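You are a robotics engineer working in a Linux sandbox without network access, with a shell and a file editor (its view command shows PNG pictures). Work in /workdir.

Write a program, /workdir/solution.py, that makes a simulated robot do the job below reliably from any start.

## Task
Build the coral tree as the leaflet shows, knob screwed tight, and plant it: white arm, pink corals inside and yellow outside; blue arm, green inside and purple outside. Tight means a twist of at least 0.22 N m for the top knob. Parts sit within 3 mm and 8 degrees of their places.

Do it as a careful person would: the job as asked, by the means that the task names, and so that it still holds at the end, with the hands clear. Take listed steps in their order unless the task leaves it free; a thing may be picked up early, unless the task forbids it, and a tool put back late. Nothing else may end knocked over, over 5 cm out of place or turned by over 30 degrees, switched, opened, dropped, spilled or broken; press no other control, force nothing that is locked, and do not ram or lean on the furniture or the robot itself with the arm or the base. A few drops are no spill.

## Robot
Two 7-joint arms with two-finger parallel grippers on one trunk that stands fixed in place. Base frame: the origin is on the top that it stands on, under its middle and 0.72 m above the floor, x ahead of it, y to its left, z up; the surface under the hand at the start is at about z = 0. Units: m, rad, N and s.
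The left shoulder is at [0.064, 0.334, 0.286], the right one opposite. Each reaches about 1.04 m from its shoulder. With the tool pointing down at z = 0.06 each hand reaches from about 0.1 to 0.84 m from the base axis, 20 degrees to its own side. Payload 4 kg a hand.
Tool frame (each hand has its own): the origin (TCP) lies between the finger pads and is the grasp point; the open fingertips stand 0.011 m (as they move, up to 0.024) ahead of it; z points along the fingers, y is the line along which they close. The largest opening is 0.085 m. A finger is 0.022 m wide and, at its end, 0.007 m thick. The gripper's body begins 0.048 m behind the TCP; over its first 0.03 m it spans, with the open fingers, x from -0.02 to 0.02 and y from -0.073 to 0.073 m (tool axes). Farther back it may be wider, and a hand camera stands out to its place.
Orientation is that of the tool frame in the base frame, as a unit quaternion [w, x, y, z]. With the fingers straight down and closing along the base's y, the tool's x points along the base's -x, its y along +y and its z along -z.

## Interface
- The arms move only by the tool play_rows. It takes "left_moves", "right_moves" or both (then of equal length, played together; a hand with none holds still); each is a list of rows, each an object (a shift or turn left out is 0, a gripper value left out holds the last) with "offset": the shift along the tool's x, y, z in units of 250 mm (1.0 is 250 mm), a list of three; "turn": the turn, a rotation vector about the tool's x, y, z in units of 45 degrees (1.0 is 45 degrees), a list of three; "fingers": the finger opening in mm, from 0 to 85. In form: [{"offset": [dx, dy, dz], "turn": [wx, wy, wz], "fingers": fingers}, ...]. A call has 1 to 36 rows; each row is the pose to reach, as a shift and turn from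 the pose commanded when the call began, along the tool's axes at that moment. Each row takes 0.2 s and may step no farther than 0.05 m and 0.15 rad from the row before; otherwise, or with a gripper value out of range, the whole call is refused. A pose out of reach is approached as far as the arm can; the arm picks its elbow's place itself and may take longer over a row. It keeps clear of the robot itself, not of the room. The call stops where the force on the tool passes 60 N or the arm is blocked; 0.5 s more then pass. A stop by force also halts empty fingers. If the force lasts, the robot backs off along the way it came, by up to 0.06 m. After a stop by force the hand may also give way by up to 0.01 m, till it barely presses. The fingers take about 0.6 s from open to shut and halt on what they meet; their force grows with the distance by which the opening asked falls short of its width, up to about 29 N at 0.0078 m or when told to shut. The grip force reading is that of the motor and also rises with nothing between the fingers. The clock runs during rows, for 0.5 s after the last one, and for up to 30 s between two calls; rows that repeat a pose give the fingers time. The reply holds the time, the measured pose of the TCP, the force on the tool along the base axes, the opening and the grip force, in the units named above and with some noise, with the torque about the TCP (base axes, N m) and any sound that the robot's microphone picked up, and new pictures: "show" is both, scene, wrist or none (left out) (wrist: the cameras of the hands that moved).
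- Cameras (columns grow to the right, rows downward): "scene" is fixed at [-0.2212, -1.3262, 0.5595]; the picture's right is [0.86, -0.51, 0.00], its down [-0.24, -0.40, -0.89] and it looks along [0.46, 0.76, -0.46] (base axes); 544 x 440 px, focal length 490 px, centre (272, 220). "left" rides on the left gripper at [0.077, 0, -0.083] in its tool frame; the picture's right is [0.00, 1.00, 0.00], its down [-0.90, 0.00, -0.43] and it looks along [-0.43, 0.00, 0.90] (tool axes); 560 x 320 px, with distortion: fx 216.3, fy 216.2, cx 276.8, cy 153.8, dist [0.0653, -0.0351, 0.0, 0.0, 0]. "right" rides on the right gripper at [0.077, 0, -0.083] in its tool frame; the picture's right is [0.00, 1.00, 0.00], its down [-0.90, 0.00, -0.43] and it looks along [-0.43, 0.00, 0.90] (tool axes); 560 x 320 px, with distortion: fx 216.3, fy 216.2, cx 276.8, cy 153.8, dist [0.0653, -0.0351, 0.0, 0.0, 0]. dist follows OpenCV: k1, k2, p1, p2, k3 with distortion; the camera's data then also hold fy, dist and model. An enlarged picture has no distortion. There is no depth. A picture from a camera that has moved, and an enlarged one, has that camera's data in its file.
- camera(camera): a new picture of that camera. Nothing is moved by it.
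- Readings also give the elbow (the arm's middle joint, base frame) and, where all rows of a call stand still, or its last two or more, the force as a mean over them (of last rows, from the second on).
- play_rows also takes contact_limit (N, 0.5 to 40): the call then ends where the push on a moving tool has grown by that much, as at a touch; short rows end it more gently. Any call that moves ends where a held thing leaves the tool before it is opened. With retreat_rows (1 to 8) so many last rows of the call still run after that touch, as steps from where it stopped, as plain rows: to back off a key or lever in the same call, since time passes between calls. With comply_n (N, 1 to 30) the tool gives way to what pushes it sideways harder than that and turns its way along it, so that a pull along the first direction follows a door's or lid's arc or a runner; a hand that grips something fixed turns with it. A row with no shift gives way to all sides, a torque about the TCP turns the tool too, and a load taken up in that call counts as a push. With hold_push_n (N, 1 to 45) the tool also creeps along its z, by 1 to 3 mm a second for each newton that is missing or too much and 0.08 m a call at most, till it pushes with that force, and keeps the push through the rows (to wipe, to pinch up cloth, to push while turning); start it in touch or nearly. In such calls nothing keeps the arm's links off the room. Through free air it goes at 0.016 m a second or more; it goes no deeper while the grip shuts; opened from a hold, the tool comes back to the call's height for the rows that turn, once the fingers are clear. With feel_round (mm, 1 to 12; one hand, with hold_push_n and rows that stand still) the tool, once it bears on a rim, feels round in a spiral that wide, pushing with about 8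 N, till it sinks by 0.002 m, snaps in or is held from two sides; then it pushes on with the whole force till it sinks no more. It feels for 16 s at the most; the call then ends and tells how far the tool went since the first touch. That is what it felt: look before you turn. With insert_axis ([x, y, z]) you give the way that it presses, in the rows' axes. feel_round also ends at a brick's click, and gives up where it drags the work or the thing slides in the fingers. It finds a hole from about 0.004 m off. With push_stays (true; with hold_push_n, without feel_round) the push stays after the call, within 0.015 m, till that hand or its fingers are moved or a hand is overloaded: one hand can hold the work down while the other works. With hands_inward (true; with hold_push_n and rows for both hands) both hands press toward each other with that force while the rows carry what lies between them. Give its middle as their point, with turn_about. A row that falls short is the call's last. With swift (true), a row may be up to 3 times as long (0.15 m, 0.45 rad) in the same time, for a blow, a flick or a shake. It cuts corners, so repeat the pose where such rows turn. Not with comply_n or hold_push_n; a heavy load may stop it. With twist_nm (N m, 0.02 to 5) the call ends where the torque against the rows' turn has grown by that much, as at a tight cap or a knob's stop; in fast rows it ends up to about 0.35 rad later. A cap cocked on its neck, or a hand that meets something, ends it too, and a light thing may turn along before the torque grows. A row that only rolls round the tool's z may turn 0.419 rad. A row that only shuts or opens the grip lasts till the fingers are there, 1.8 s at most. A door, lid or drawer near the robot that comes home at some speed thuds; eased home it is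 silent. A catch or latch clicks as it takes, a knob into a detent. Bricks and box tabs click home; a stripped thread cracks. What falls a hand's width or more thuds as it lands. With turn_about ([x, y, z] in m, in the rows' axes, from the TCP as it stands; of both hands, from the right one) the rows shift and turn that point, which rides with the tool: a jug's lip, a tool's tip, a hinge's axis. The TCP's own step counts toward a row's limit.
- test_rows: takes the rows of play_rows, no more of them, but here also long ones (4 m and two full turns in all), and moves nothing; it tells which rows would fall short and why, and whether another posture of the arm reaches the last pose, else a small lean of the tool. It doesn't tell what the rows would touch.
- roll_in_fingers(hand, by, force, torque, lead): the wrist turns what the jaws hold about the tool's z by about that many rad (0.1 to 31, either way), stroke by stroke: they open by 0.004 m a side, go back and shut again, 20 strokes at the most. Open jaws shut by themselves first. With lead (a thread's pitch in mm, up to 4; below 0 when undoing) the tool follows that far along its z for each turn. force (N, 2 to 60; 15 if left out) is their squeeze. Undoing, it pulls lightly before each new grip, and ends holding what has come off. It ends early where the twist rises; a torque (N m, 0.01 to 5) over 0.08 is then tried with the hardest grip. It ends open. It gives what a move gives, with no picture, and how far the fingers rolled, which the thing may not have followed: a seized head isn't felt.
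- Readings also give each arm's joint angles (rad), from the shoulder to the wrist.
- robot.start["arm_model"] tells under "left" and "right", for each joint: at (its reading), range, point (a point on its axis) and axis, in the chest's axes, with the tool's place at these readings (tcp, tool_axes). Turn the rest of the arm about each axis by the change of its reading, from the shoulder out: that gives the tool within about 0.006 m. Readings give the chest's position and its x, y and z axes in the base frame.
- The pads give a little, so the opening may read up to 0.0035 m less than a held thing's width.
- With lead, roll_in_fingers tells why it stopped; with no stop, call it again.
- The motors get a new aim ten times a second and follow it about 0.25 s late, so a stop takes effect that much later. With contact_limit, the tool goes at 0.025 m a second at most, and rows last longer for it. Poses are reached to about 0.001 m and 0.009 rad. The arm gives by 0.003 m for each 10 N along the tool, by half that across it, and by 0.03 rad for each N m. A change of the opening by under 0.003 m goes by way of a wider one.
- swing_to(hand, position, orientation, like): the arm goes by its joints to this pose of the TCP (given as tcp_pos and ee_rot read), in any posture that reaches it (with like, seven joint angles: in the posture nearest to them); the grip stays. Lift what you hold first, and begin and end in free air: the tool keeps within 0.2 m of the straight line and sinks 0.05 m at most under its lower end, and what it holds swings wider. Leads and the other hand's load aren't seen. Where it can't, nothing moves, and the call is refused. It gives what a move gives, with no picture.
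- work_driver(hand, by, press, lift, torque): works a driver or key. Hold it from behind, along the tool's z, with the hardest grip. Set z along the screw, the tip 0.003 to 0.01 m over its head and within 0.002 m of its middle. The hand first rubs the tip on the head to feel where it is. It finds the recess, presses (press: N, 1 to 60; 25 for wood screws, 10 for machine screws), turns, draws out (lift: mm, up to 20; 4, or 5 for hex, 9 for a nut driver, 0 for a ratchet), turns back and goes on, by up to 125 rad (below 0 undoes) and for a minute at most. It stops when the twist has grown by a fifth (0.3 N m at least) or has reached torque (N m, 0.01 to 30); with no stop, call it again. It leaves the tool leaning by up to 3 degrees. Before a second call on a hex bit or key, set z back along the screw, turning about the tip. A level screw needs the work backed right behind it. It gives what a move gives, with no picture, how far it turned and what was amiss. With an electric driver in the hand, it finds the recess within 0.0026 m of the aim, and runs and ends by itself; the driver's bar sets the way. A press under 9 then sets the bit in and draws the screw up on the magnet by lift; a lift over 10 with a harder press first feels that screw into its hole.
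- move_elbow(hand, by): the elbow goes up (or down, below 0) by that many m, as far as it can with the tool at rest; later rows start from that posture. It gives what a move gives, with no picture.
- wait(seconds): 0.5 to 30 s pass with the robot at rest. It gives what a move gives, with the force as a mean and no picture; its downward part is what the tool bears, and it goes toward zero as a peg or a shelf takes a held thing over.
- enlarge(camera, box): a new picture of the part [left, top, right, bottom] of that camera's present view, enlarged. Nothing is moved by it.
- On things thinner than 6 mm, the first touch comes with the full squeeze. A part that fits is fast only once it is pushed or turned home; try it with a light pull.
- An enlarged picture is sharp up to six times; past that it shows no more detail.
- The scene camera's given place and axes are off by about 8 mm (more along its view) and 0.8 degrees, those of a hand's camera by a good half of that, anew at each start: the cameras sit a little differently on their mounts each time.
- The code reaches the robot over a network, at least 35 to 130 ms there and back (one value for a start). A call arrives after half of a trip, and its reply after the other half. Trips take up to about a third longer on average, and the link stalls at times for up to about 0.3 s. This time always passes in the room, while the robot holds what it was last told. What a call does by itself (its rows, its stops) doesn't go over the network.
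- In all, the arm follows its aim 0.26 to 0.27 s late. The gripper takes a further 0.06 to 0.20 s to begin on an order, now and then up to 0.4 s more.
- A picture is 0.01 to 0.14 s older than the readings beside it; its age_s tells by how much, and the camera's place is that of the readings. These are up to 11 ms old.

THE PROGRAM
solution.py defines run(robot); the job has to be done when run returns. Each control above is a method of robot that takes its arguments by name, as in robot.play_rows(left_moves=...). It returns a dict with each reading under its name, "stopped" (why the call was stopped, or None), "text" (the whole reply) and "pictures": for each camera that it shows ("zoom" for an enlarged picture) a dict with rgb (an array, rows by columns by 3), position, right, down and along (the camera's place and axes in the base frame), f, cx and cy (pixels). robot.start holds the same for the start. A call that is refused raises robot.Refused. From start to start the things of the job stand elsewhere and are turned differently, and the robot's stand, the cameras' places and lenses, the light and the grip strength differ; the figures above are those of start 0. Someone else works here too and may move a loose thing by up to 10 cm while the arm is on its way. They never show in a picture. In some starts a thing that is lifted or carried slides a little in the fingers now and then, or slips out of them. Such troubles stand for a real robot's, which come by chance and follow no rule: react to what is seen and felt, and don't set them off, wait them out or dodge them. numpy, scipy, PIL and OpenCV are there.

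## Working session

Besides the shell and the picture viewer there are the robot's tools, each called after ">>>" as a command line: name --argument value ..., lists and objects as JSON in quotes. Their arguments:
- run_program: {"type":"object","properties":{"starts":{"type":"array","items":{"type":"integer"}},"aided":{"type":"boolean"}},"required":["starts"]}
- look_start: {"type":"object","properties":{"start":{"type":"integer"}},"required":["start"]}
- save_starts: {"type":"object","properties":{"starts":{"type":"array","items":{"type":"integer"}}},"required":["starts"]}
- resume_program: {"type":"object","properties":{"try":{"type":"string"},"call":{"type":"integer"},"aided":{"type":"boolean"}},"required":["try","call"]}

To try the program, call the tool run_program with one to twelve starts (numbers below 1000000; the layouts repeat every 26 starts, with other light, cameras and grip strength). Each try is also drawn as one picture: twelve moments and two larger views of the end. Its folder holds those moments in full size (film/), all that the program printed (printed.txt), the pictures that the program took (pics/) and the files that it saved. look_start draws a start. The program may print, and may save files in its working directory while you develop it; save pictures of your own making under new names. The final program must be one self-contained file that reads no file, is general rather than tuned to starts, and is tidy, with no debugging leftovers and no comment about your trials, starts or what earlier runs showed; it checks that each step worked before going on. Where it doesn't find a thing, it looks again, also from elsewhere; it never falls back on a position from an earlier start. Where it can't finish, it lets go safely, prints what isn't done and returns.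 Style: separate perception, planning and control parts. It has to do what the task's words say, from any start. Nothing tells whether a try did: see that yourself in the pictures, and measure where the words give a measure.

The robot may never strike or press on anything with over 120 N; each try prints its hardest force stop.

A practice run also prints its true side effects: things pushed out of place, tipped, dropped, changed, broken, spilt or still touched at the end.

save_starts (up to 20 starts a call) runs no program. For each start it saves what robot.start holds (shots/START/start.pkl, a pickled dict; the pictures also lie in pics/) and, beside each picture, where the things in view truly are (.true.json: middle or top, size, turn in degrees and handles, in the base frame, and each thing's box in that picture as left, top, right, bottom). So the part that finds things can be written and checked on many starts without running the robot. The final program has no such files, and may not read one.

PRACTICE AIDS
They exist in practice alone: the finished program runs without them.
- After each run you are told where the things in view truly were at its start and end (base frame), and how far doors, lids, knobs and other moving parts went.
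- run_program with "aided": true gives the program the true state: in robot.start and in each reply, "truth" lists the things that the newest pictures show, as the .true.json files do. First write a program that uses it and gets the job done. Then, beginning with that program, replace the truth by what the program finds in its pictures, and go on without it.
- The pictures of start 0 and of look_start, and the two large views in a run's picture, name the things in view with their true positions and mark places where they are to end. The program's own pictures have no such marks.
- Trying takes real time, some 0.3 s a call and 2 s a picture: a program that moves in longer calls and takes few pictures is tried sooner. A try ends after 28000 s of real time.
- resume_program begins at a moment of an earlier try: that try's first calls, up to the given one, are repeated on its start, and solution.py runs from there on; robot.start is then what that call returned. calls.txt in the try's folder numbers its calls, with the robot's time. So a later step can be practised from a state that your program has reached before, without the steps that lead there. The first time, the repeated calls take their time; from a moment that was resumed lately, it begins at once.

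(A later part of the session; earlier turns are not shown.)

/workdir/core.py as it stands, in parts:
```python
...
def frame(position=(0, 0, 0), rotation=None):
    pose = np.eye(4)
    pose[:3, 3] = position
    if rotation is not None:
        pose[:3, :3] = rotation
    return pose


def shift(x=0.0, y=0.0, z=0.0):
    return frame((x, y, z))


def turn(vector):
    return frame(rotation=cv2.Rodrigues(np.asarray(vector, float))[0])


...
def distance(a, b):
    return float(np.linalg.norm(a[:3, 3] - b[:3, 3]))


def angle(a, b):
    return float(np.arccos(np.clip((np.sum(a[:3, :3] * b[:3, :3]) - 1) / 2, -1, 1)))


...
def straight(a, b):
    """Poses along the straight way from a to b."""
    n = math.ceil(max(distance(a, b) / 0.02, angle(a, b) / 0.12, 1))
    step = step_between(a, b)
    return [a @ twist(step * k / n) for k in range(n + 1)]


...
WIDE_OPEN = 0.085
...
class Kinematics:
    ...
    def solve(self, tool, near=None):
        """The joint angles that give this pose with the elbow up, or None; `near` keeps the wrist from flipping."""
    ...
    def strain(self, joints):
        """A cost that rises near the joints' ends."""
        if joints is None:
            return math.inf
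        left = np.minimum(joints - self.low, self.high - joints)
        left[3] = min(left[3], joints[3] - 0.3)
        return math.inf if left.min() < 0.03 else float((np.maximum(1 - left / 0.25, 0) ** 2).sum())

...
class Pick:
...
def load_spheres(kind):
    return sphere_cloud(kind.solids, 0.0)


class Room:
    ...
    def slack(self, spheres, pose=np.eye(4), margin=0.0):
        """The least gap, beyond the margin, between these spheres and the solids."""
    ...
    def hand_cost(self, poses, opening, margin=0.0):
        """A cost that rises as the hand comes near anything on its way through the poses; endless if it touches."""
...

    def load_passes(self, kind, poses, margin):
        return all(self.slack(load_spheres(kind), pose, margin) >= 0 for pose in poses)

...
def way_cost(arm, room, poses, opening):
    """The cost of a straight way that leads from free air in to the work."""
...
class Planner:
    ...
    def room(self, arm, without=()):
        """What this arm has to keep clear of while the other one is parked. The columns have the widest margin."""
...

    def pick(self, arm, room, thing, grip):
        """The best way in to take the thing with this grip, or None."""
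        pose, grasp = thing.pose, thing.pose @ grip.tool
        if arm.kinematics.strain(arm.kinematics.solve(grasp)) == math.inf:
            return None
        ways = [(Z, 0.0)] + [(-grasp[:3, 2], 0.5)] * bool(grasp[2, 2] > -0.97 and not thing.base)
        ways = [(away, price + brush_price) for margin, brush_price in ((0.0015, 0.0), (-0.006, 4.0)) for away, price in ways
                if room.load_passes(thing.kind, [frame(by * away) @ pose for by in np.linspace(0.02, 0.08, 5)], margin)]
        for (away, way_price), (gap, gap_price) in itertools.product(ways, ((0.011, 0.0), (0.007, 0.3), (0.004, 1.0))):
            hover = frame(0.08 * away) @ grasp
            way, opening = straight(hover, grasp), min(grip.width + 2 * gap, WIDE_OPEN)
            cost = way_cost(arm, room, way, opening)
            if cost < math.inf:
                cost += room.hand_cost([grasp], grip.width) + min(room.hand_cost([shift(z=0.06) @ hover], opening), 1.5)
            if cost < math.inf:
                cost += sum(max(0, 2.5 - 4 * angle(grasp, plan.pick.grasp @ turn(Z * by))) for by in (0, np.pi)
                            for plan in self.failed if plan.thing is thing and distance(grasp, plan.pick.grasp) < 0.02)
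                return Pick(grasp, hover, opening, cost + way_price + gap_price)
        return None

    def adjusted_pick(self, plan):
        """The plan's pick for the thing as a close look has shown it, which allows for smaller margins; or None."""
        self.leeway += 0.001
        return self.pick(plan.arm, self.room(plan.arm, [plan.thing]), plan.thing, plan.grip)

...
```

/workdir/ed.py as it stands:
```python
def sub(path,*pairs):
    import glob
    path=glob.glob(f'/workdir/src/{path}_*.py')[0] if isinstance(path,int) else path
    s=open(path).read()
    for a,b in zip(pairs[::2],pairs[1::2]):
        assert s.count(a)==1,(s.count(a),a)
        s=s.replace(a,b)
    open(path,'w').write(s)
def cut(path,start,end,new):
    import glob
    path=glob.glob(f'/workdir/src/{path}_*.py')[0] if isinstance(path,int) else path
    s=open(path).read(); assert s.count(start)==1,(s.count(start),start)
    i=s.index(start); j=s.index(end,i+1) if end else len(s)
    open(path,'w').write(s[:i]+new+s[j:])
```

```bash
cd /workdir && cat > e1.py <<'EOF'
from ed import *
cut(5,'    def pick(self, arm','    def adjusted_pick','''    def pick(self, arm, room, thing, grip):
        """The best way in to take the thing with this grip, or None."""
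        grasp = thing.pose @ grip.tool
        if arm.kinematics.strain(arm.kinematics.solve(grasp)) == math.inf:
            return None
        ways = [(Z, 0.0)] + [(-grasp[:3, 2], 0.5)] * bool(grasp[2, 2] > -0.97 and not thing.base)
        ways = sorted(((away, price + room.lift_cost(thing, away)) for away, price in ways), key=lambda way: way[1])
        for (away, way_price), (gap, gap_price) in itertools.product(ways, ((0.011, 0.0), (0.007, 0.3), (0.004, 1.0))):
            if way_price == math.inf:
                break
            hover, opening = frame(0.08 * away) @ grasp, min(grip.width + 2 * gap, WIDE_OPEN)
            cost = way_cost(arm, room, straight(hover, grasp), opening)
            if cost < math.inf:
                cost += room.hand_cost([grasp], grip.width) + min(room.hand_cost([shift(z=0.06) @ hover], opening), 1.5)
            if cost < math.inf:
                cost += sum(max(0, 2.5 - 4 * angle(grasp, plan.pick.grasp @ turn(Z * by))) for by in (0, np.pi)
                            for plan in self.failed if plan.thing is thing and distance(grasp, plan.pick.grasp) < 0.02)
                return Pick(grasp, hover, opening, cost + way_price + gap_price)
        return None

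''')
sub(5,'''    def load_passes(self''','''    def lift_cost(self, thing, away):
        """A cost that rises as the thing would graze others when it is lifted in that direction."""
        least = min(self.slack(load_spheres(thing.kind), frame(by * away) @ thing.pose) for by in np.linspace(0.02, 0.08, 5))
        return math.inf if least < -0.006 else max(1.5 - least / 0.001, 0.0)

    def load_passes(self''')
EOF
python e1.py && python build.py logx.py && export OMP_NUM_THREADS=1 OPENBLAS_NUM_THREADS=1 && (python mock.py 25 0 18 > tmp/o1.txt & python mock.py 8 13 > tmp/o2.txt; wait); cat tmp/o1.txt tmp/o2.txt
```

```text
25 cpu 27 sim 539 bal:r t-30 o0 g11 c2.7 | bal*RELAY:r t-30 o-6 g11 c6.2 | bal:l t-22 o0 g11 c3.3 | lon:r t-48 o-0 g11 c2.2 | whi:r t-22 o50 g11 c1.5 | lon:r t-48 o-0 g11 c1.2 | blu:r t-12 o33 g11 c0.9 | sho:r t-30 o-0 g11 c2.4 | num:r t-0 o0 g11 c0.3 | top*RELAY:r t22 o2 g11 c1.4 | top:r t-0 o0 g11 c0.2 | pin:r t-12 o-3 g11 c1.4 | pin:r t-12 o-3 g11 c1.1 | yel:r t-12 o-0 g11 c0.8 | yel:r t-0 o-0 g11 c0.8 | gre:r t-0 o-0 g11 c0.4 | gre:r t-0 o0 g11 c0.5 | pur:r t-0 o-0 g11 c0.5 | pur:r t-0 o-0 g11 c0.4
0 cpu 30 sim 580 bal:r t-12 o0 g11 c1.8 | bal*RELAY:r t-30 o6 g7 c8.5 | bal:l t-22 o0 g11 c4.2 | lon:r t-48 o-12 g11 c2.3 | whi:r t-22 o50 g11 c1.4 | lon:r t-48 o-12 g11 c1.4 | blu:r t-12 o-33 g11 c1.0 | sho:r t-0 o-0 g11 c0.8 | num:r t-12 o2 g11 c0.5 | top*RELAY:l t12 o-1 g11 c2.4 | top:r t-0 o-0 g11 c1.5 | pin:r t-12 o-3 g11 c1.3 | pin:r t-22 o-4 g11 c2.7 | yel:r t-12 o-1 g11 c0.8 | yel:r t-12 o-0 g11 c1.4 | gre:r t-12 o-3 g11 c1.0 | gre:r t-12 o2 g11 c1.4 | pur:r t-0 o-0 g11 c0.4 | pur:r t-12 o-3 g11 c0.7
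18 cpu 24 sim 552 bal:r t-30 o0 g11 c1.8 | bal*RELAY:r t-45 o16 g8 c12.1 | bal:r t-0 o-0 g11 c2.0 | lon:r t-48 o-12 g11 c1.6 | whi:r t-22 o-50 g11 c1.5 | lon:r t-48 o-12 g11 c1.1 | blu:r t-12 o-33 g11 c1.1 | sho:r t-0 o0 g11 c0.9 | num:r t-0 o-0 g11 c0.4 | top:r t-0 o0 g11 c0.4 | pin:r t-12 o3 g11 c1.3 | pin:l t-22 o4 g11 c4.5 | yel:r t-0 o0 g11 c1.7 | yel:l t-12 o-0 g11 c2.4 | gre:r t-12 o3 g11 c2.2 | gre:r t-22 o4 g11 c2.8 | pur:r t-12 o3 g11 c0.6 | pur:r t-22 o4 g11 c1.0
8 cpu 41 sim 671 bal:r t-0 o0 g11 c1.7 | bal:r t-12 o0 g11 c1.1 | lon*RELAY:r t12 o2 g11 c2.4 | lon:r t-48 o12 g11 c1.4 | sho*RELAY:r t-12 o-0 g11 c2.0 | top*RELAY:r t-0 o-0 g11 c0.8 | whi:r t-22 o50 g11 c1.5 | lon*RELAY:r t-30 o4 g11 c3.1 | lon:r t48 o-12 g11 c1.9 | blu:r t-12 o33 g11 c1.2 | sho:r t22 o-0 g11 c1.1 | num:r t-0 o-0 g11 c0.3 | top:r t-0 o0 g11 c0.3 | pin:r t-12 o3 g11 c1.9 | pin:l t-12 o3 g11 c3.4 | yel:l t-0 o0 g11 c0.6 | yel:r t-12 o-2 g11 c2.2 | gre:r t-12 o-3 g11 c1.1 | pur*RELAY:r t-22 o2 g11 c3.4 | gre:r t-30 o4 g11 c1.4 | pur:r t-0 o0 g11 c0.6 | pur:r t-12 o-1 g11 c0.7
13 cpu 33 sim 603 bal:r t-12 o-0 g11 c0.8 | bal*RELAY:r t-30 o-6 g11 c6.5 | bal:l t-22 o-0 g11 c3.2 | lon:r t-48 o0 g11 c3.1 | whi:r t-22 o-50 g11 c1.4 | lon:r t-48 o-12 g11 c1.3 | blu:r t-12 o-33 g11 c1.0 | sho:r t-0 o-0 g11 c0.8 | num:r t-0 o-0 g11 c0.3 | top*RELAY:r t-22 o2 g11 c1.3 | top:r t-0 o-0 g11 c0.3 | pin:r t-12 o3 g11 c1.5 | pin:l t-22 o4 g11 c4.2 | yel:r t-12 o2 g11 c2.0 | yel:l t12 o0 g11 c2.7 | gre:r t-12 o3 g11 c2.7 | gre:r t-30 o-4 g11 c2.2 | pur:r t-12 o3 g11 c0.7 | pur:r t-22 o4 g11 c1.1
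```

>>> run_program --starts '[259,260,267,268,273,274,276,278]'

```text
start 259: the program ran to its end; ended at 1258 s after 550 calls; force stops 0; side effects: none; picture: runs/032_start259/film.png
truly, at the start (base frame, m): ballast weight middle [0.17, -0.358, 0.008], turned -122.0 degrees; ballast weight middle [0.379, -0.331, 0.008], turned -94.0 degrees; long collar middle [0.061, -0.634, 0.025], turned -117.0 degrees; white arm middle [0.205, -0.915, 0.006], turned -18.0 degrees; long collar middle [0.155, -0.606, 0.025], turned -67.0 degrees; blue arm middle [0.228, -0.801, 0.006], turned 3.0 degrees; short collar middle [0.315, -0.683, 0.013], turned -119.0 degrees; number tag middle [0.4, -0.683, 0.004], turned -88.0 degrees; pink coral middle [0.275, -0.181, 0.033], turned -107.0 degrees; pink coral middle [0.395, -0.16, 0.033], turned -57.0 degrees; yellow coral middle [0.447, -0.176, 0.041], turned -107.0 degrees; yellow coral middle [0.327, -0.197, 0.041], turned -57.0 degrees; green coral middle [0.292, -0.128, 0.029], turned -107.0 degrees; green coral middle [0.379, -0.213, 0.029], turned -57.0 degrees; purple coral middle [0.343, -0.144, 0.037], turned -107.0 degrees; purple coral middle [0.43, -0.229, 0.037], turned -57.0 degrees
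truly, at the end (base frame, m): ballast weight middle [0.29, -0.446, 0.02], turned 90.0 degrees; ballast weight middle [0.29, -0.591, 0.02], turned -90.0 degrees; long collar middle [0.29, -0.519, 0.099], turned 180.0 degrees; white arm middle [0.29, -0.519, 0.068], turned 90.0 degrees; long collar middle [0.289, -0.518, 0.037], turned 0.0 degrees; blue arm middle [0.289, -0.519, 0.13], turned 180.0 degrees; short collar middle [0.29, -0.519, 0.148], turned -90.0 degrees; number tag middle [0.289, -0.519, 0.165], turned -91.0 degrees; pink coral middle [0.291, -0.439, 0.083], turned -37.0 degrees; pink coral middle [0.29, -0.599, 0.083], turned -135.0 degrees; yellow coral middle [0.29, -0.389, 0.091], turned -120.0 degrees; yellow coral middle [0.29, -0.65, 0.091], turned 135.0 degrees; green coral middle [0.229, -0.519, 0.141], turned 105.0 degrees; green coral middle [0.35, -0.519, 0.141], turned -43.0 degrees; purple coral middle [0.179, -0.518, 0.148], turned 165.0 degrees; purple coral middle [0.4, -0.521, 0.148], turned -116.0 degrees
Trying again, as the blue arm is not between the fingers.
The coral tree is built, tight and planted.
sim 1258 s, real 2033 s, 550 calls, 80 pictures

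start 260: the program ran to its end; ended at 1312 s after 498 calls; force stops 0; side effects: none; picture: runs/032_start260/film.png
truly, at the start (base frame, m): ballast weight middle [0.162, -0.366, 0.008], turned -104.0 degrees; ballast weight middle [0.395, -0.311, 0.008], turned -84.0 degrees; long collar middle [0.105, -0.747, 0.025], turned -65.0 degrees; white arm middle [0.247, -0.917, 0.006], turned -6.0 degrees; long collar middle [0.16, -0.674, 0.025], turned -97.0 degrees; blue arm middle [0.272, -0.825, 0.006], turned 1.0 degrees; short collar middle [0.298, -0.75, 0.013], turned -85.0 degrees; number tag middle [0.337, -0.678, 0.004], turned -88.0 degrees; pink coral middle [0.186, -0.188, 0.033], turned -103.0 degrees; pink coral middle [0.304, -0.158, 0.033], turned -53.0 degrees; yellow coral middle [0.356, -0.171, 0.041], turned -103.0 degrees; yellow coral middle [0.238, -0.2, 0.041], turned -53.0 degrees; green coral middle [0.199, -0.133, 0.029], turned -103.0 degrees; green coral middle [0.291, -0.213, 0.029], turned -53.0 degrees; purple coral middle [0.251, -0.146, 0.037], turned -103.0 degrees; purple coral middle [0.343, -0.226, 0.037], turned -53.0 degrees
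truly, at the end (base frame, m): ballast weight middle [0.289, -0.448, 0.02], turned -90.0 degrees; ballast weight middle [0.29, -0.591, 0.02], turned 90.0 degrees; long collar middle [0.289, -0.519, 0.037], turned 0.0 degrees; white arm middle [0.29, -0.52, 0.068], turned 90.0 degrees; long collar middle [0.289, -0.519, 0.099], turned 0.0 degrees; blue arm middle [0.309, -0.772, 0.019], turned 31.0 degrees; short collar middle [0.297, -0.75, 0.013], turned -85.0 degrees; number tag middle [0.337, -0.678, 0.004], turned -88.0 degrees; pink coral middle [0.186, -0.188, 0.033], turned -103.0 degrees; pink coral middle [0.304, -0.158, 0.033], turned -53.0 degrees; yellow coral middle [0.356, -0.171, 0.041], turned -103.0 degrees; yellow coral middle [0.238, -0.2, 0.041], turned -53.0 degrees; green coral middle [0.199, -0.133, 0.029], turned -103.0 degrees; green coral middle [0.291, -0.213, 0.029], turned -53.0 degrees; purple coral middle [0.251, -0.146, 0.037], turned -103.0 degrees; purple coral middle [0.343, -0.226, 0.037], turned -53.0 degrees
Trying again, as the ballast weight has slipped out of the fingers.
Trying again, as the blue arm has slipped out of the fingers.
Trying again, as the blue arm is not to be found.
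Trying again, as the blue arm is not to be found.
Trying again, as the blue arm is not to be found.
Trying again, as the blue arm is not to be found.
Giving up, as the blue arm is not to be found.
Not done: blue arm, short collar, number tag, top knob, pink coral, pink coral, yellow coral, yellow coral, green coral, green coral, purple coral, purple coral, tightening the knob.
sim 1312 s, real 1792 s, 495 calls, 114 pictures

start 267: the program ran to its end; ended at 1269 s after 564 calls; force stops 0; side effects: none; picture: runs/032_start267/film.png
truly, at the start (base frame, m): ballast weight middle [0.17, -0.36, 0.008], turned -118.0 degrees; ballast weight middle [0.415, -0.424, 0.008], turned -83.0 degrees; long collar middle [0.178, -0.612, 0.025], turned -116.0 degrees; white arm middle [0.246, -0.893, 0.006], turned 7.0 degrees; long collar middle [0.29, -0.663, 0.025], turned -102.0 degrees; blue arm middle [0.369, -0.807, 0.006], turned 1.0 degrees; short collar middle [0.231, -0.696, 0.013], turned -105.0 degrees; number tag middle [0.398, -0.68, 0.004], turned -81.0 degrees; pink coral middle [0.208, -0.203, 0.033], turned -88.0 degrees; pink coral middle [0.313, -0.142, 0.033], turned -38.0 degrees; yellow coral middle [0.367, -0.14, 0.041], turned -88.0 degrees; yellow coral middle [0.262, -0.2, 0.041], turned -38.0 degrees; green coral middle [0.205, -0.147, 0.029], turned -88.0 degrees; green coral middle [0.316, -0.198, 0.029], turned -38.0 degrees; purple coral middle [0.259, -0.145, 0.037], turned -88.0 degrees; purple coral middle [0.37, -0.196, 0.037], turned -38.0 degrees
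truly, at the end (base frame, m): ballast weight middle [0.29, -0.447, 0.02], turned 89.0 degrees; ballast weight middle [0.289, -0.591, 0.02], turned 90.0 degrees; long collar middle [0.289, -0.519, 0.099], turned -90.0 degrees; white arm middle [0.289, -0.519, 0.068], turned -90.0 degrees; long collar middle [0.289, -0.519, 0.037], turned -90.0 degrees; blue arm middle [0.29, -0.519, 0.13], turned 0.0 degrees; short collar middle [0.289, -0.519, 0.148], turned -91.0 degrees; number tag middle [0.289, -0.519, 0.165], turned -91.0 degrees; pink coral middle [0.289, -0.599, 0.083], turned 179.0 degrees; pink coral middle [0.29, -0.438, 0.083], turned 18.0 degrees; yellow coral middle [0.289, -0.389, 0.091], turned -105.0 degrees; yellow coral middle [0.289, -0.649, 0.091], turned 154.0 degrees; green coral middle [0.349, -0.52, 0.141], turned -105.0 degrees; green coral middle [0.23, -0.518, 0.141], turned -42.0 degrees; purple coral middle [0.4, -0.521, 0.148], turned -105.0 degrees; purple coral middle [0.18, -0.519, 0.148], turned -116.0 degrees
Trying again, as the top knob is not between the fingers.
The coral tree is built, tight and planted.
sim 1269 s, real 2064 s, 561 calls, 84 pictures

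start 268: the program ran to its end; ended at 1236 s after 544 calls; force stops 0; side effects: none; picture: runs/032_start268/film.png
truly, at the start (base frame, m): ballast weight middle [0.352, 0.199, 0.008], turned -114.0 degrees; long collar middle [0.046, -0.149, 0.025], turned -62.0 degrees; white arm middle [0.336, -0.348, 0.006], turned 3.0 degrees; long collar middle [0.137, -0.056, 0.025], turned -85.0 degrees; blue arm middle [0.272, -0.273, 0.006], turned 5.0 degrees; short collar middle [0.252, -0.128, 0.013], turned -120.0 degrees; number tag middle [0.325, -0.165, 0.004], turned -88.0 degrees; pink coral middle [0.179, 0.334, 0.033], turned -77.0 degrees; pink coral middle [0.271, 0.413, 0.033], turned -27.0 degrees; yellow coral middle [0.324, 0.425, 0.041], turned -77.0 degrees; yellow coral middle [0.231, 0.346, 0.041], turned -27.0 degrees; green coral middle [0.166, 0.389, 0.029], turned -77.0 degrees; green coral middle [0.284, 0.359, 0.029], turned -27.0 degrees; purple coral middle [0.219, 0.401, 0.037], turned -77.0 degrees; purple coral middle [0.337, 0.371, 0.037], turned -27.0 degrees; top knob middle [0.233, 0.187, 0.018], turned -114.0 degrees
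truly, at the end (base frame, m): ballast weight middle [0.24, 0.103, 0.02], turned -90.0 degrees; ballast weight middle [0.24, -0.041, 0.02], turned -90.0 degrees; long collar middle [0.24, 0.03, 0.099], turned -90.0 degrees; white arm middle [0.241, 0.03, 0.068], turned 90.0 degrees; long collar middle [0.24, 0.031, 0.037], turned -90.0 degrees; blue arm middle [0.24, 0.03, 0.13], turned 0.0 degrees; short collar middle [0.24, 0.03, 0.148], turned 180.0 degrees; number tag middle [0.24, 0.031, 0.165], turned -90.0 degrees; pink coral middle [0.24, 0.11, 0.083], turned -15.0 degrees; pink coral middle [0.242, -0.05, 0.083], turned -118.0 degrees; yellow coral middle [0.24, 0.161, 0.091], turned -75.0 degrees; yellow coral middle [0.241, -0.099, 0.091], turned 169.0 degrees; green coral middle [0.3, 0.031, 0.141], turned -75.0 degrees; green coral middle [0.18, 0.03, 0.141], turned 154.0 degrees; purple coral middle [0.35, 0.031, 0.148], turned -149.0 degrees; purple coral middle [0.131, 0.03, 0.148], turned -131.0 degrees
The coral tree is built, tight and planted.
sim 1236 s, real 1990 s, 544 calls, 77 pictures

start 273: the program ran to its end; ended at 1687 s after 681 calls; force stops 0; side effects: none; picture: runs/032_start273/film.png
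truly, at the start (base frame, m): ballast weight middle [0.164, -0.316, 0.008], turned -68.0 degrees; ballast weight middle [0.397, -0.326, 0.008], turned -84.0 degrees; long collar middle [0.151, -0.749, 0.025], turned -87.0 degrees; white arm middle [0.233, -0.905, 0.006], turned 11.0 degrees; long collar middle [0.12, -0.686, 0.025], turned -122.0 degrees; blue arm middle [0.346, -0.805, 0.006], turned -2.0 degrees; short collar middle [0.266, -0.741, 0.013], turned -102.0 degrees; number tag middle [0.409, -0.691, 0.004], turned -103.0 degrees; pink coral middle [0.094, -0.223, 0.033], turned -72.0 degrees; pink coral middle [0.18, -0.137, 0.033], turned -22.0 degrees; yellow coral middle [0.231, -0.121, 0.041], turned -72.0 degrees; yellow coral middle [0.145, -0.207, 0.041], turned -22.0 degrees; green coral middle [0.077, -0.17, 0.029], turned -72.0 degrees; green coral middle [0.196, -0.19, 0.029], turned -22.0 degrees; purple coral middle [0.128, -0.154, 0.037], turned -72.0 degrees; purple coral middle [0.248, -0.174, 0.037], turned -22.0 degrees
truly, at the end (base frame, m): ballast weight middle [0.291, -0.447, 0.02], turned -90.0 degrees; ballast weight middle [0.29, -0.591, 0.02], turned -90.0 degrees; long collar middle [0.291, -0.52, 0.099], turned 0.0 degrees; white arm middle [0.291, -0.52, 0.068], turned 90.0 degrees; long collar middle [0.29, -0.52, 0.037], turned 0.0 degrees; blue arm middle [0.291, -0.52, 0.13], turned 0.0 degrees; short collar middle [0.29, -0.519, 0.148], turned -90.0 degrees; number tag middle [0.29, -0.519, 0.165], turned -90.0 degrees; pink coral middle [0.29, -0.44, 0.083], turned -1.0 degrees; pink coral middle [0.291, -0.6, 0.083], turned -133.0 degrees; yellow coral middle [0.291, -0.65, 0.091], turned 150.0 degrees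; yellow coral middle [0.291, -0.39, 0.091], turned 100.0 degrees; green coral middle [0.351, -0.519, 0.141], turned 180.0 degrees; green coral middle [0.23, -0.52, 0.141], turned 169.0 degrees; purple coral middle [0.401, -0.52, 0.148], turned -90.0 degrees; purple coral middle [0.181, -0.52, 0.148], turned -177.0 degrees
Trying again, as the short collar has slipped out of the fingers.
Trying again, as the yellow coral has slipped out of the fingers.
The coral tree is built, tight and planted.
sim 1687 s, real 2674 s, 681 calls, 106 pictures

start 274: the program ran to its end; ended at 1099 s after 478 calls; force stops 0; side effects: none; picture: runs/032_start274/film.png
truly, at the start (base frame, m): ballast weight middle [0.156, -0.011, 0.008], turned -62.0 degrees; ballast weight middle [0.445, 0.013, 0.008], turned -117.0 degrees; long collar middle [0.169, -0.258, 0.025], turned -101.0 degrees; white arm middle [0.342, -0.58, 0.006], turned -7.0 degrees; long collar middle [0.263, -0.329, 0.025], turned -101.0 degrees; blue arm middle [0.253, -0.473, 0.006], turned -11.0 degrees; short collar middle [0.363, -0.34, 0.013], turned -116.0 degrees; number tag middle [0.464, -0.293, 0.004], turned -92.0 degrees; pink coral middle [0.259, 0.159, 0.033], turned -92.0 degrees; pink coral middle [0.369, 0.21, 0.033], turned -42.0 degrees; yellow coral middle [0.423, 0.208, 0.041], turned -92.0 degrees; yellow coral middle [0.313, 0.156, 0.041], turned -42.0 degrees; green coral middle [0.261, 0.215, 0.029], turned -92.0 degrees; green coral middle [0.367, 0.154, 0.029], turned -42.0 degrees; purple coral middle [0.315, 0.212, 0.037], turned -92.0 degrees; purple coral middle [0.421, 0.152, 0.037], turned -42.0 degrees
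truly, at the end (base frame, m): ballast weight middle [0.34, -0.098, 0.02], turned 90.0 degrees; ballast weight middle [0.34, -0.242, 0.02], turned -90.0 degrees; long collar middle [0.34, -0.17, 0.037], turned -90.0 degrees; white arm middle [0.339, -0.169, 0.068], turned 90.0 degrees; long collar middle [0.339, -0.169, 0.099], turned -90.0 degrees; blue arm middle [0.34, -0.169, 0.13], turned 0.0 degrees; short collar middle [0.34, -0.169, 0.148], turned -90.0 degrees; number tag middle [0.339, -0.169, 0.165], turned -91.0 degrees; pink coral middle [0.339, -0.09, 0.083], turned 164.0 degrees; pink coral middle [0.339, -0.249, 0.083], turned -119.0 degrees; yellow coral middle [0.34, -0.039, 0.09], turned -75.0 degrees; yellow coral middle [0.338, -0.298, 0.091], turned 169.0 degrees; green coral middle [0.28, -0.168, 0.141], turned -105.0 degrees; green coral middle [0.4, -0.169, 0.141], turned -41.0 degrees; purple coral middle [0.23, -0.169, 0.148], turned -121.0 degrees; purple coral middle [0.45, -0.17, 0.148], turned -69.0 degrees
The coral tree is built, tight and planted.
sim 1099 s, real 1894 s, 478 calls, 69 pictures

start 276: the program ran to its end; ended at 1328 s after 556 calls; force stops 0; side effects: none; picture: runs/032_start276/film.png
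truly, at the start (base frame, m): ballast weight middle [0.169, -0.364, 0.008], turned -80.0 degrees; ballast weight middle [0.403, -0.339, 0.008], turned -99.0 degrees; long collar middle [0.187, -0.726, 0.025], turned -102.0 degrees; white arm middle [0.34, -0.886, 0.006], turned -8.0 degrees; long collar middle [0.276, -0.692, 0.025], turned -69.0 degrees; blue arm middle [0.211, -0.797, 0.006], turned -3.0 degrees; short collar middle [0.337, -0.669, 0.013], turned -100.0 degrees; number tag middle [0.438, -0.686, 0.004], turned -88.0 degrees; pink coral middle [0.189, -0.204, 0.033], turned -96.0 degrees; pink coral middle [0.303, -0.161, 0.033], turned -46.0 degrees; yellow coral middle [0.356, -0.167, 0.041], turned -96.0 degrees; yellow coral middle [0.243, -0.211, 0.041], turned -46.0 degrees; green coral middle [0.196, -0.149, 0.029], turned -96.0 degrees; green coral middle [0.297, -0.216, 0.029], turned -46.0 degrees; purple coral middle [0.249, -0.155, 0.037], turned -96.0 degrees; purple coral middle [0.351, -0.223, 0.037], turned -46.0 degrees
truly, at the end (base frame, m): ballast weight middle [0.29, -0.45, 0.02], turned -90.0 degrees; ballast weight middle [0.29, -0.595, 0.02], turned -90.0 degrees; long collar middle [0.29, -0.522, 0.099], turned 0.0 degrees; white arm middle [0.29, -0.522, 0.068], turned 90.0 degrees; long collar middle [0.29, -0.522, 0.037], turned -90.0 degrees; blue arm middle [0.29, -0.523, 0.13], turned 0.0 degrees; short collar middle [0.29, -0.523, 0.148], turned -90.0 degrees; number tag middle [0.29, -0.523, 0.165], turned -90.0 degrees; pink coral middle [0.29, -0.603, 0.083], turned 180.0 degrees; pink coral middle [0.291, -0.442, 0.083], turned 18.0 degrees; yellow coral middle [0.29, -0.392, 0.091], turned -90.0 degrees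; yellow coral middle [0.29, -0.652, 0.091], turned 152.0 degrees; green coral middle [0.229, -0.523, 0.141], turned 120.0 degrees; green coral middle [0.351, -0.523, 0.141], turned -42.0 degrees; purple coral middle [0.179, -0.522, 0.148], turned 135.0 degrees; purple coral middle [0.4, -0.523, 0.148], turned -102.0 degrees
Trying again, as the long collar does not go into its place.
The coral tree is built, tight and planted.
sim 1328 s, real 2344 s, 556 calls, 80 pictures

start 278: the program ran to its end; ended at 1349 s after 576 calls; force stops 0; side effects: none; picture: runs/032_start278/film.png
truly, at the start (base frame, m): ballast weight middle [0.178, -0.319, 0.008], turned -79.0 degrees; ballast weight middle [0.426, -0.303, 0.008], turned -103.0 degrees; long collar middle [0.17, -0.722, 0.025], turned -116.0 degrees; white arm middle [0.306, -0.935, 0.006], turned -1.0 degrees; long collar middle [0.164, -0.604, 0.025], turned -118.0 degrees; blue arm middle [0.282, -0.843, 0.006], turned 6.0 degrees; short collar middle [0.329, -0.777, 0.013], turned -86.0 degrees; number tag middle [0.4, -0.747, 0.004], turned -84.0 degrees; pink coral middle [0.148, -0.244, 0.033], turned -84.0 degrees; pink coral middle [0.249, -0.177, 0.033], turned -34.0 degrees; yellow coral middle [0.303, -0.171, 0.041], turned -84.0 degrees; yellow coral middle [0.201, -0.238, 0.041], turned -34.0 degrees; green coral middle [0.255, -0.232, 0.029], turned -34.0 degrees; purple coral middle [0.195, -0.183, 0.037], turned -84.0 degrees; purple coral middle [0.309, -0.227, 0.037], turned -34.0 degrees; top knob middle [0.349, -0.315, 0.018], turned -64.0 degrees
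truly, at the end (base frame, m): ballast weight middle [0.291, -0.451, 0.02], turned 90.0 degrees; ballast weight middle [0.29, -0.595, 0.02], turned 90.0 degrees; long collar middle [0.29, -0.522, 0.037], turned -90.0 degrees; white arm middle [0.29, -0.522, 0.068], turned 90.0 degrees; long collar middle [0.29, -0.522, 0.099], turned -91.0 degrees; blue arm middle [0.29, -0.522, 0.13], turned 180.0 degrees; short collar middle [0.29, -0.522, 0.148], turned -90.0 degrees; number tag middle [0.29, -0.522, 0.165], turned -91.0 degrees; pink coral middle [0.29, -0.441, 0.083], turned -7.0 degrees; pink coral middle [0.29, -0.601, 0.083], turned -117.0 degrees; yellow coral middle [0.29, -0.652, 0.091], turned 105.0 degrees; yellow coral middle [0.29, -0.391, 0.091], turned 139.0 degrees; green coral middle [0.231, -0.522, 0.141], turned 105.0 degrees; green coral middle [0.35, -0.522, 0.141], turned -58.0 degrees; purple coral middle [0.18, -0.521, 0.148], turned 126.0 degrees; purple coral middle [0.401, -0.522, 0.148], turned -28.0 degrees
Trying again, as the ballast weight does not go into its place.
Trying again, as the top knob is not between the fingers.
The coral tree is built, tight and planted.
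sim 1349 s, real 2206 s, 573 calls, 81 pictures
```

```bash
cd /workdir && ls && wc -l src/*.py && ls runs | tail -20 && cat ev.sh seg.sh lg.sh
```

```text
ba0.py
build.py
core.py
dev.py
dropc.py
dropx.py
e1.py
ed.py
ev.sh
fit.py
lg.sh
logx.py
mkres.py
mks2.py
mkscenes.py
mock.py
mont.py
ov.py
pics
rect.py
resx.py
rsurvey.py
runs
scenes
seg.sh
sh.py
shots
show.py
solution.py
src
st.py
start0
t1.py
t10.py
t11.py
t12.py
t13.py
t14.py
t15.py
t16.py
t17.py
t18.py
t19.py
t2.py
t20.py
t21.py
t22.py
t23.py
t24.py
t25.py
t26.py
t27.py
t28.py
t29.py
t3.py
t30.py
t31.py
t32.py
t33.py
t34.py
t35.py
t36.py
t37.py
t38.py
t39.py
t4.py
t40.py
t41.py
t42.py
t43.py
t44.py
t45.py
t46.py
t47.py
t48.py
t49.py
t5.py
t50.py
t51.py
t52.py
t53.py
t54.py
t55.py
t56.py
t6.py
t7.py
t8.py
t9.py
tmp
topview.py
xlib.py
   177 src/1_geometry.py
   235 src/2_kit.py
   463 src/3_perception.py
   327 src/4_scene.py
   515 src/5_planning.py
   208 src/6_control.py
   340 src/7_job.py
  2265 total
029_start227
029_start228
029_start229
029_start231
030_start231
030_start232
031_start232
031_start233
031_start234
031_start236
031_start238
031_start241
032_start259
032_start260
032_start267
032_start268
032_start273
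032_start274
032_start276
032_start278
#!/bin/bash
# ev.sh RUN : only the notable lines
./lg.sh $1 FETCH 330 | grep -E "FETCH|!!|DROP|stopped|feel_round|went since|fell short|candidates|LOST" | grep -v -E "roll_in|twist_nm" | sed -e 's/err \[[^]]*\] //' -e 's/; the commanded pose.*//' -e 's/ lean [0-9.]*//g' -e "s/'hold_push_n': 8, //" -e "s/, 'insert_axis.*}/}/" -e 's/ cost.*from/ from/' | cut -c1-${2:-200}
#!/bin/bash
# seg.sh RUN T0 T1 [width]
awk -v a=$2 -v b=$3 '$1+0>=a && $1+0<=b' runs/$1/log.txt | sed -e 's/  */ /g' -e 's/\[ /[/g' -e 's/ \]/]/g' -e "s/'contact_limit'/cl/" | cut -c1-${4:-220}
#!/bin/bash
# lg.sh RUN [from-pattern]
sed -n "/${2:-FETCH}/,\$p" runs/$1/log.txt | sed -e 's/ q \[.*\]//' -e 's/bias.*//' -e 's/  */ /g' -e 's/\[ /[/g' -e 's/ \]/]/g' -e "s/'contact_limit'/cl/" -e 's/the force on the tool changed by as much as was asked/CONTACT/' | sed '/Traceback/,$d' | sed -e "s/, 'insert_axis[^}]*}/}/" | cut -c1-${3:-200}
```

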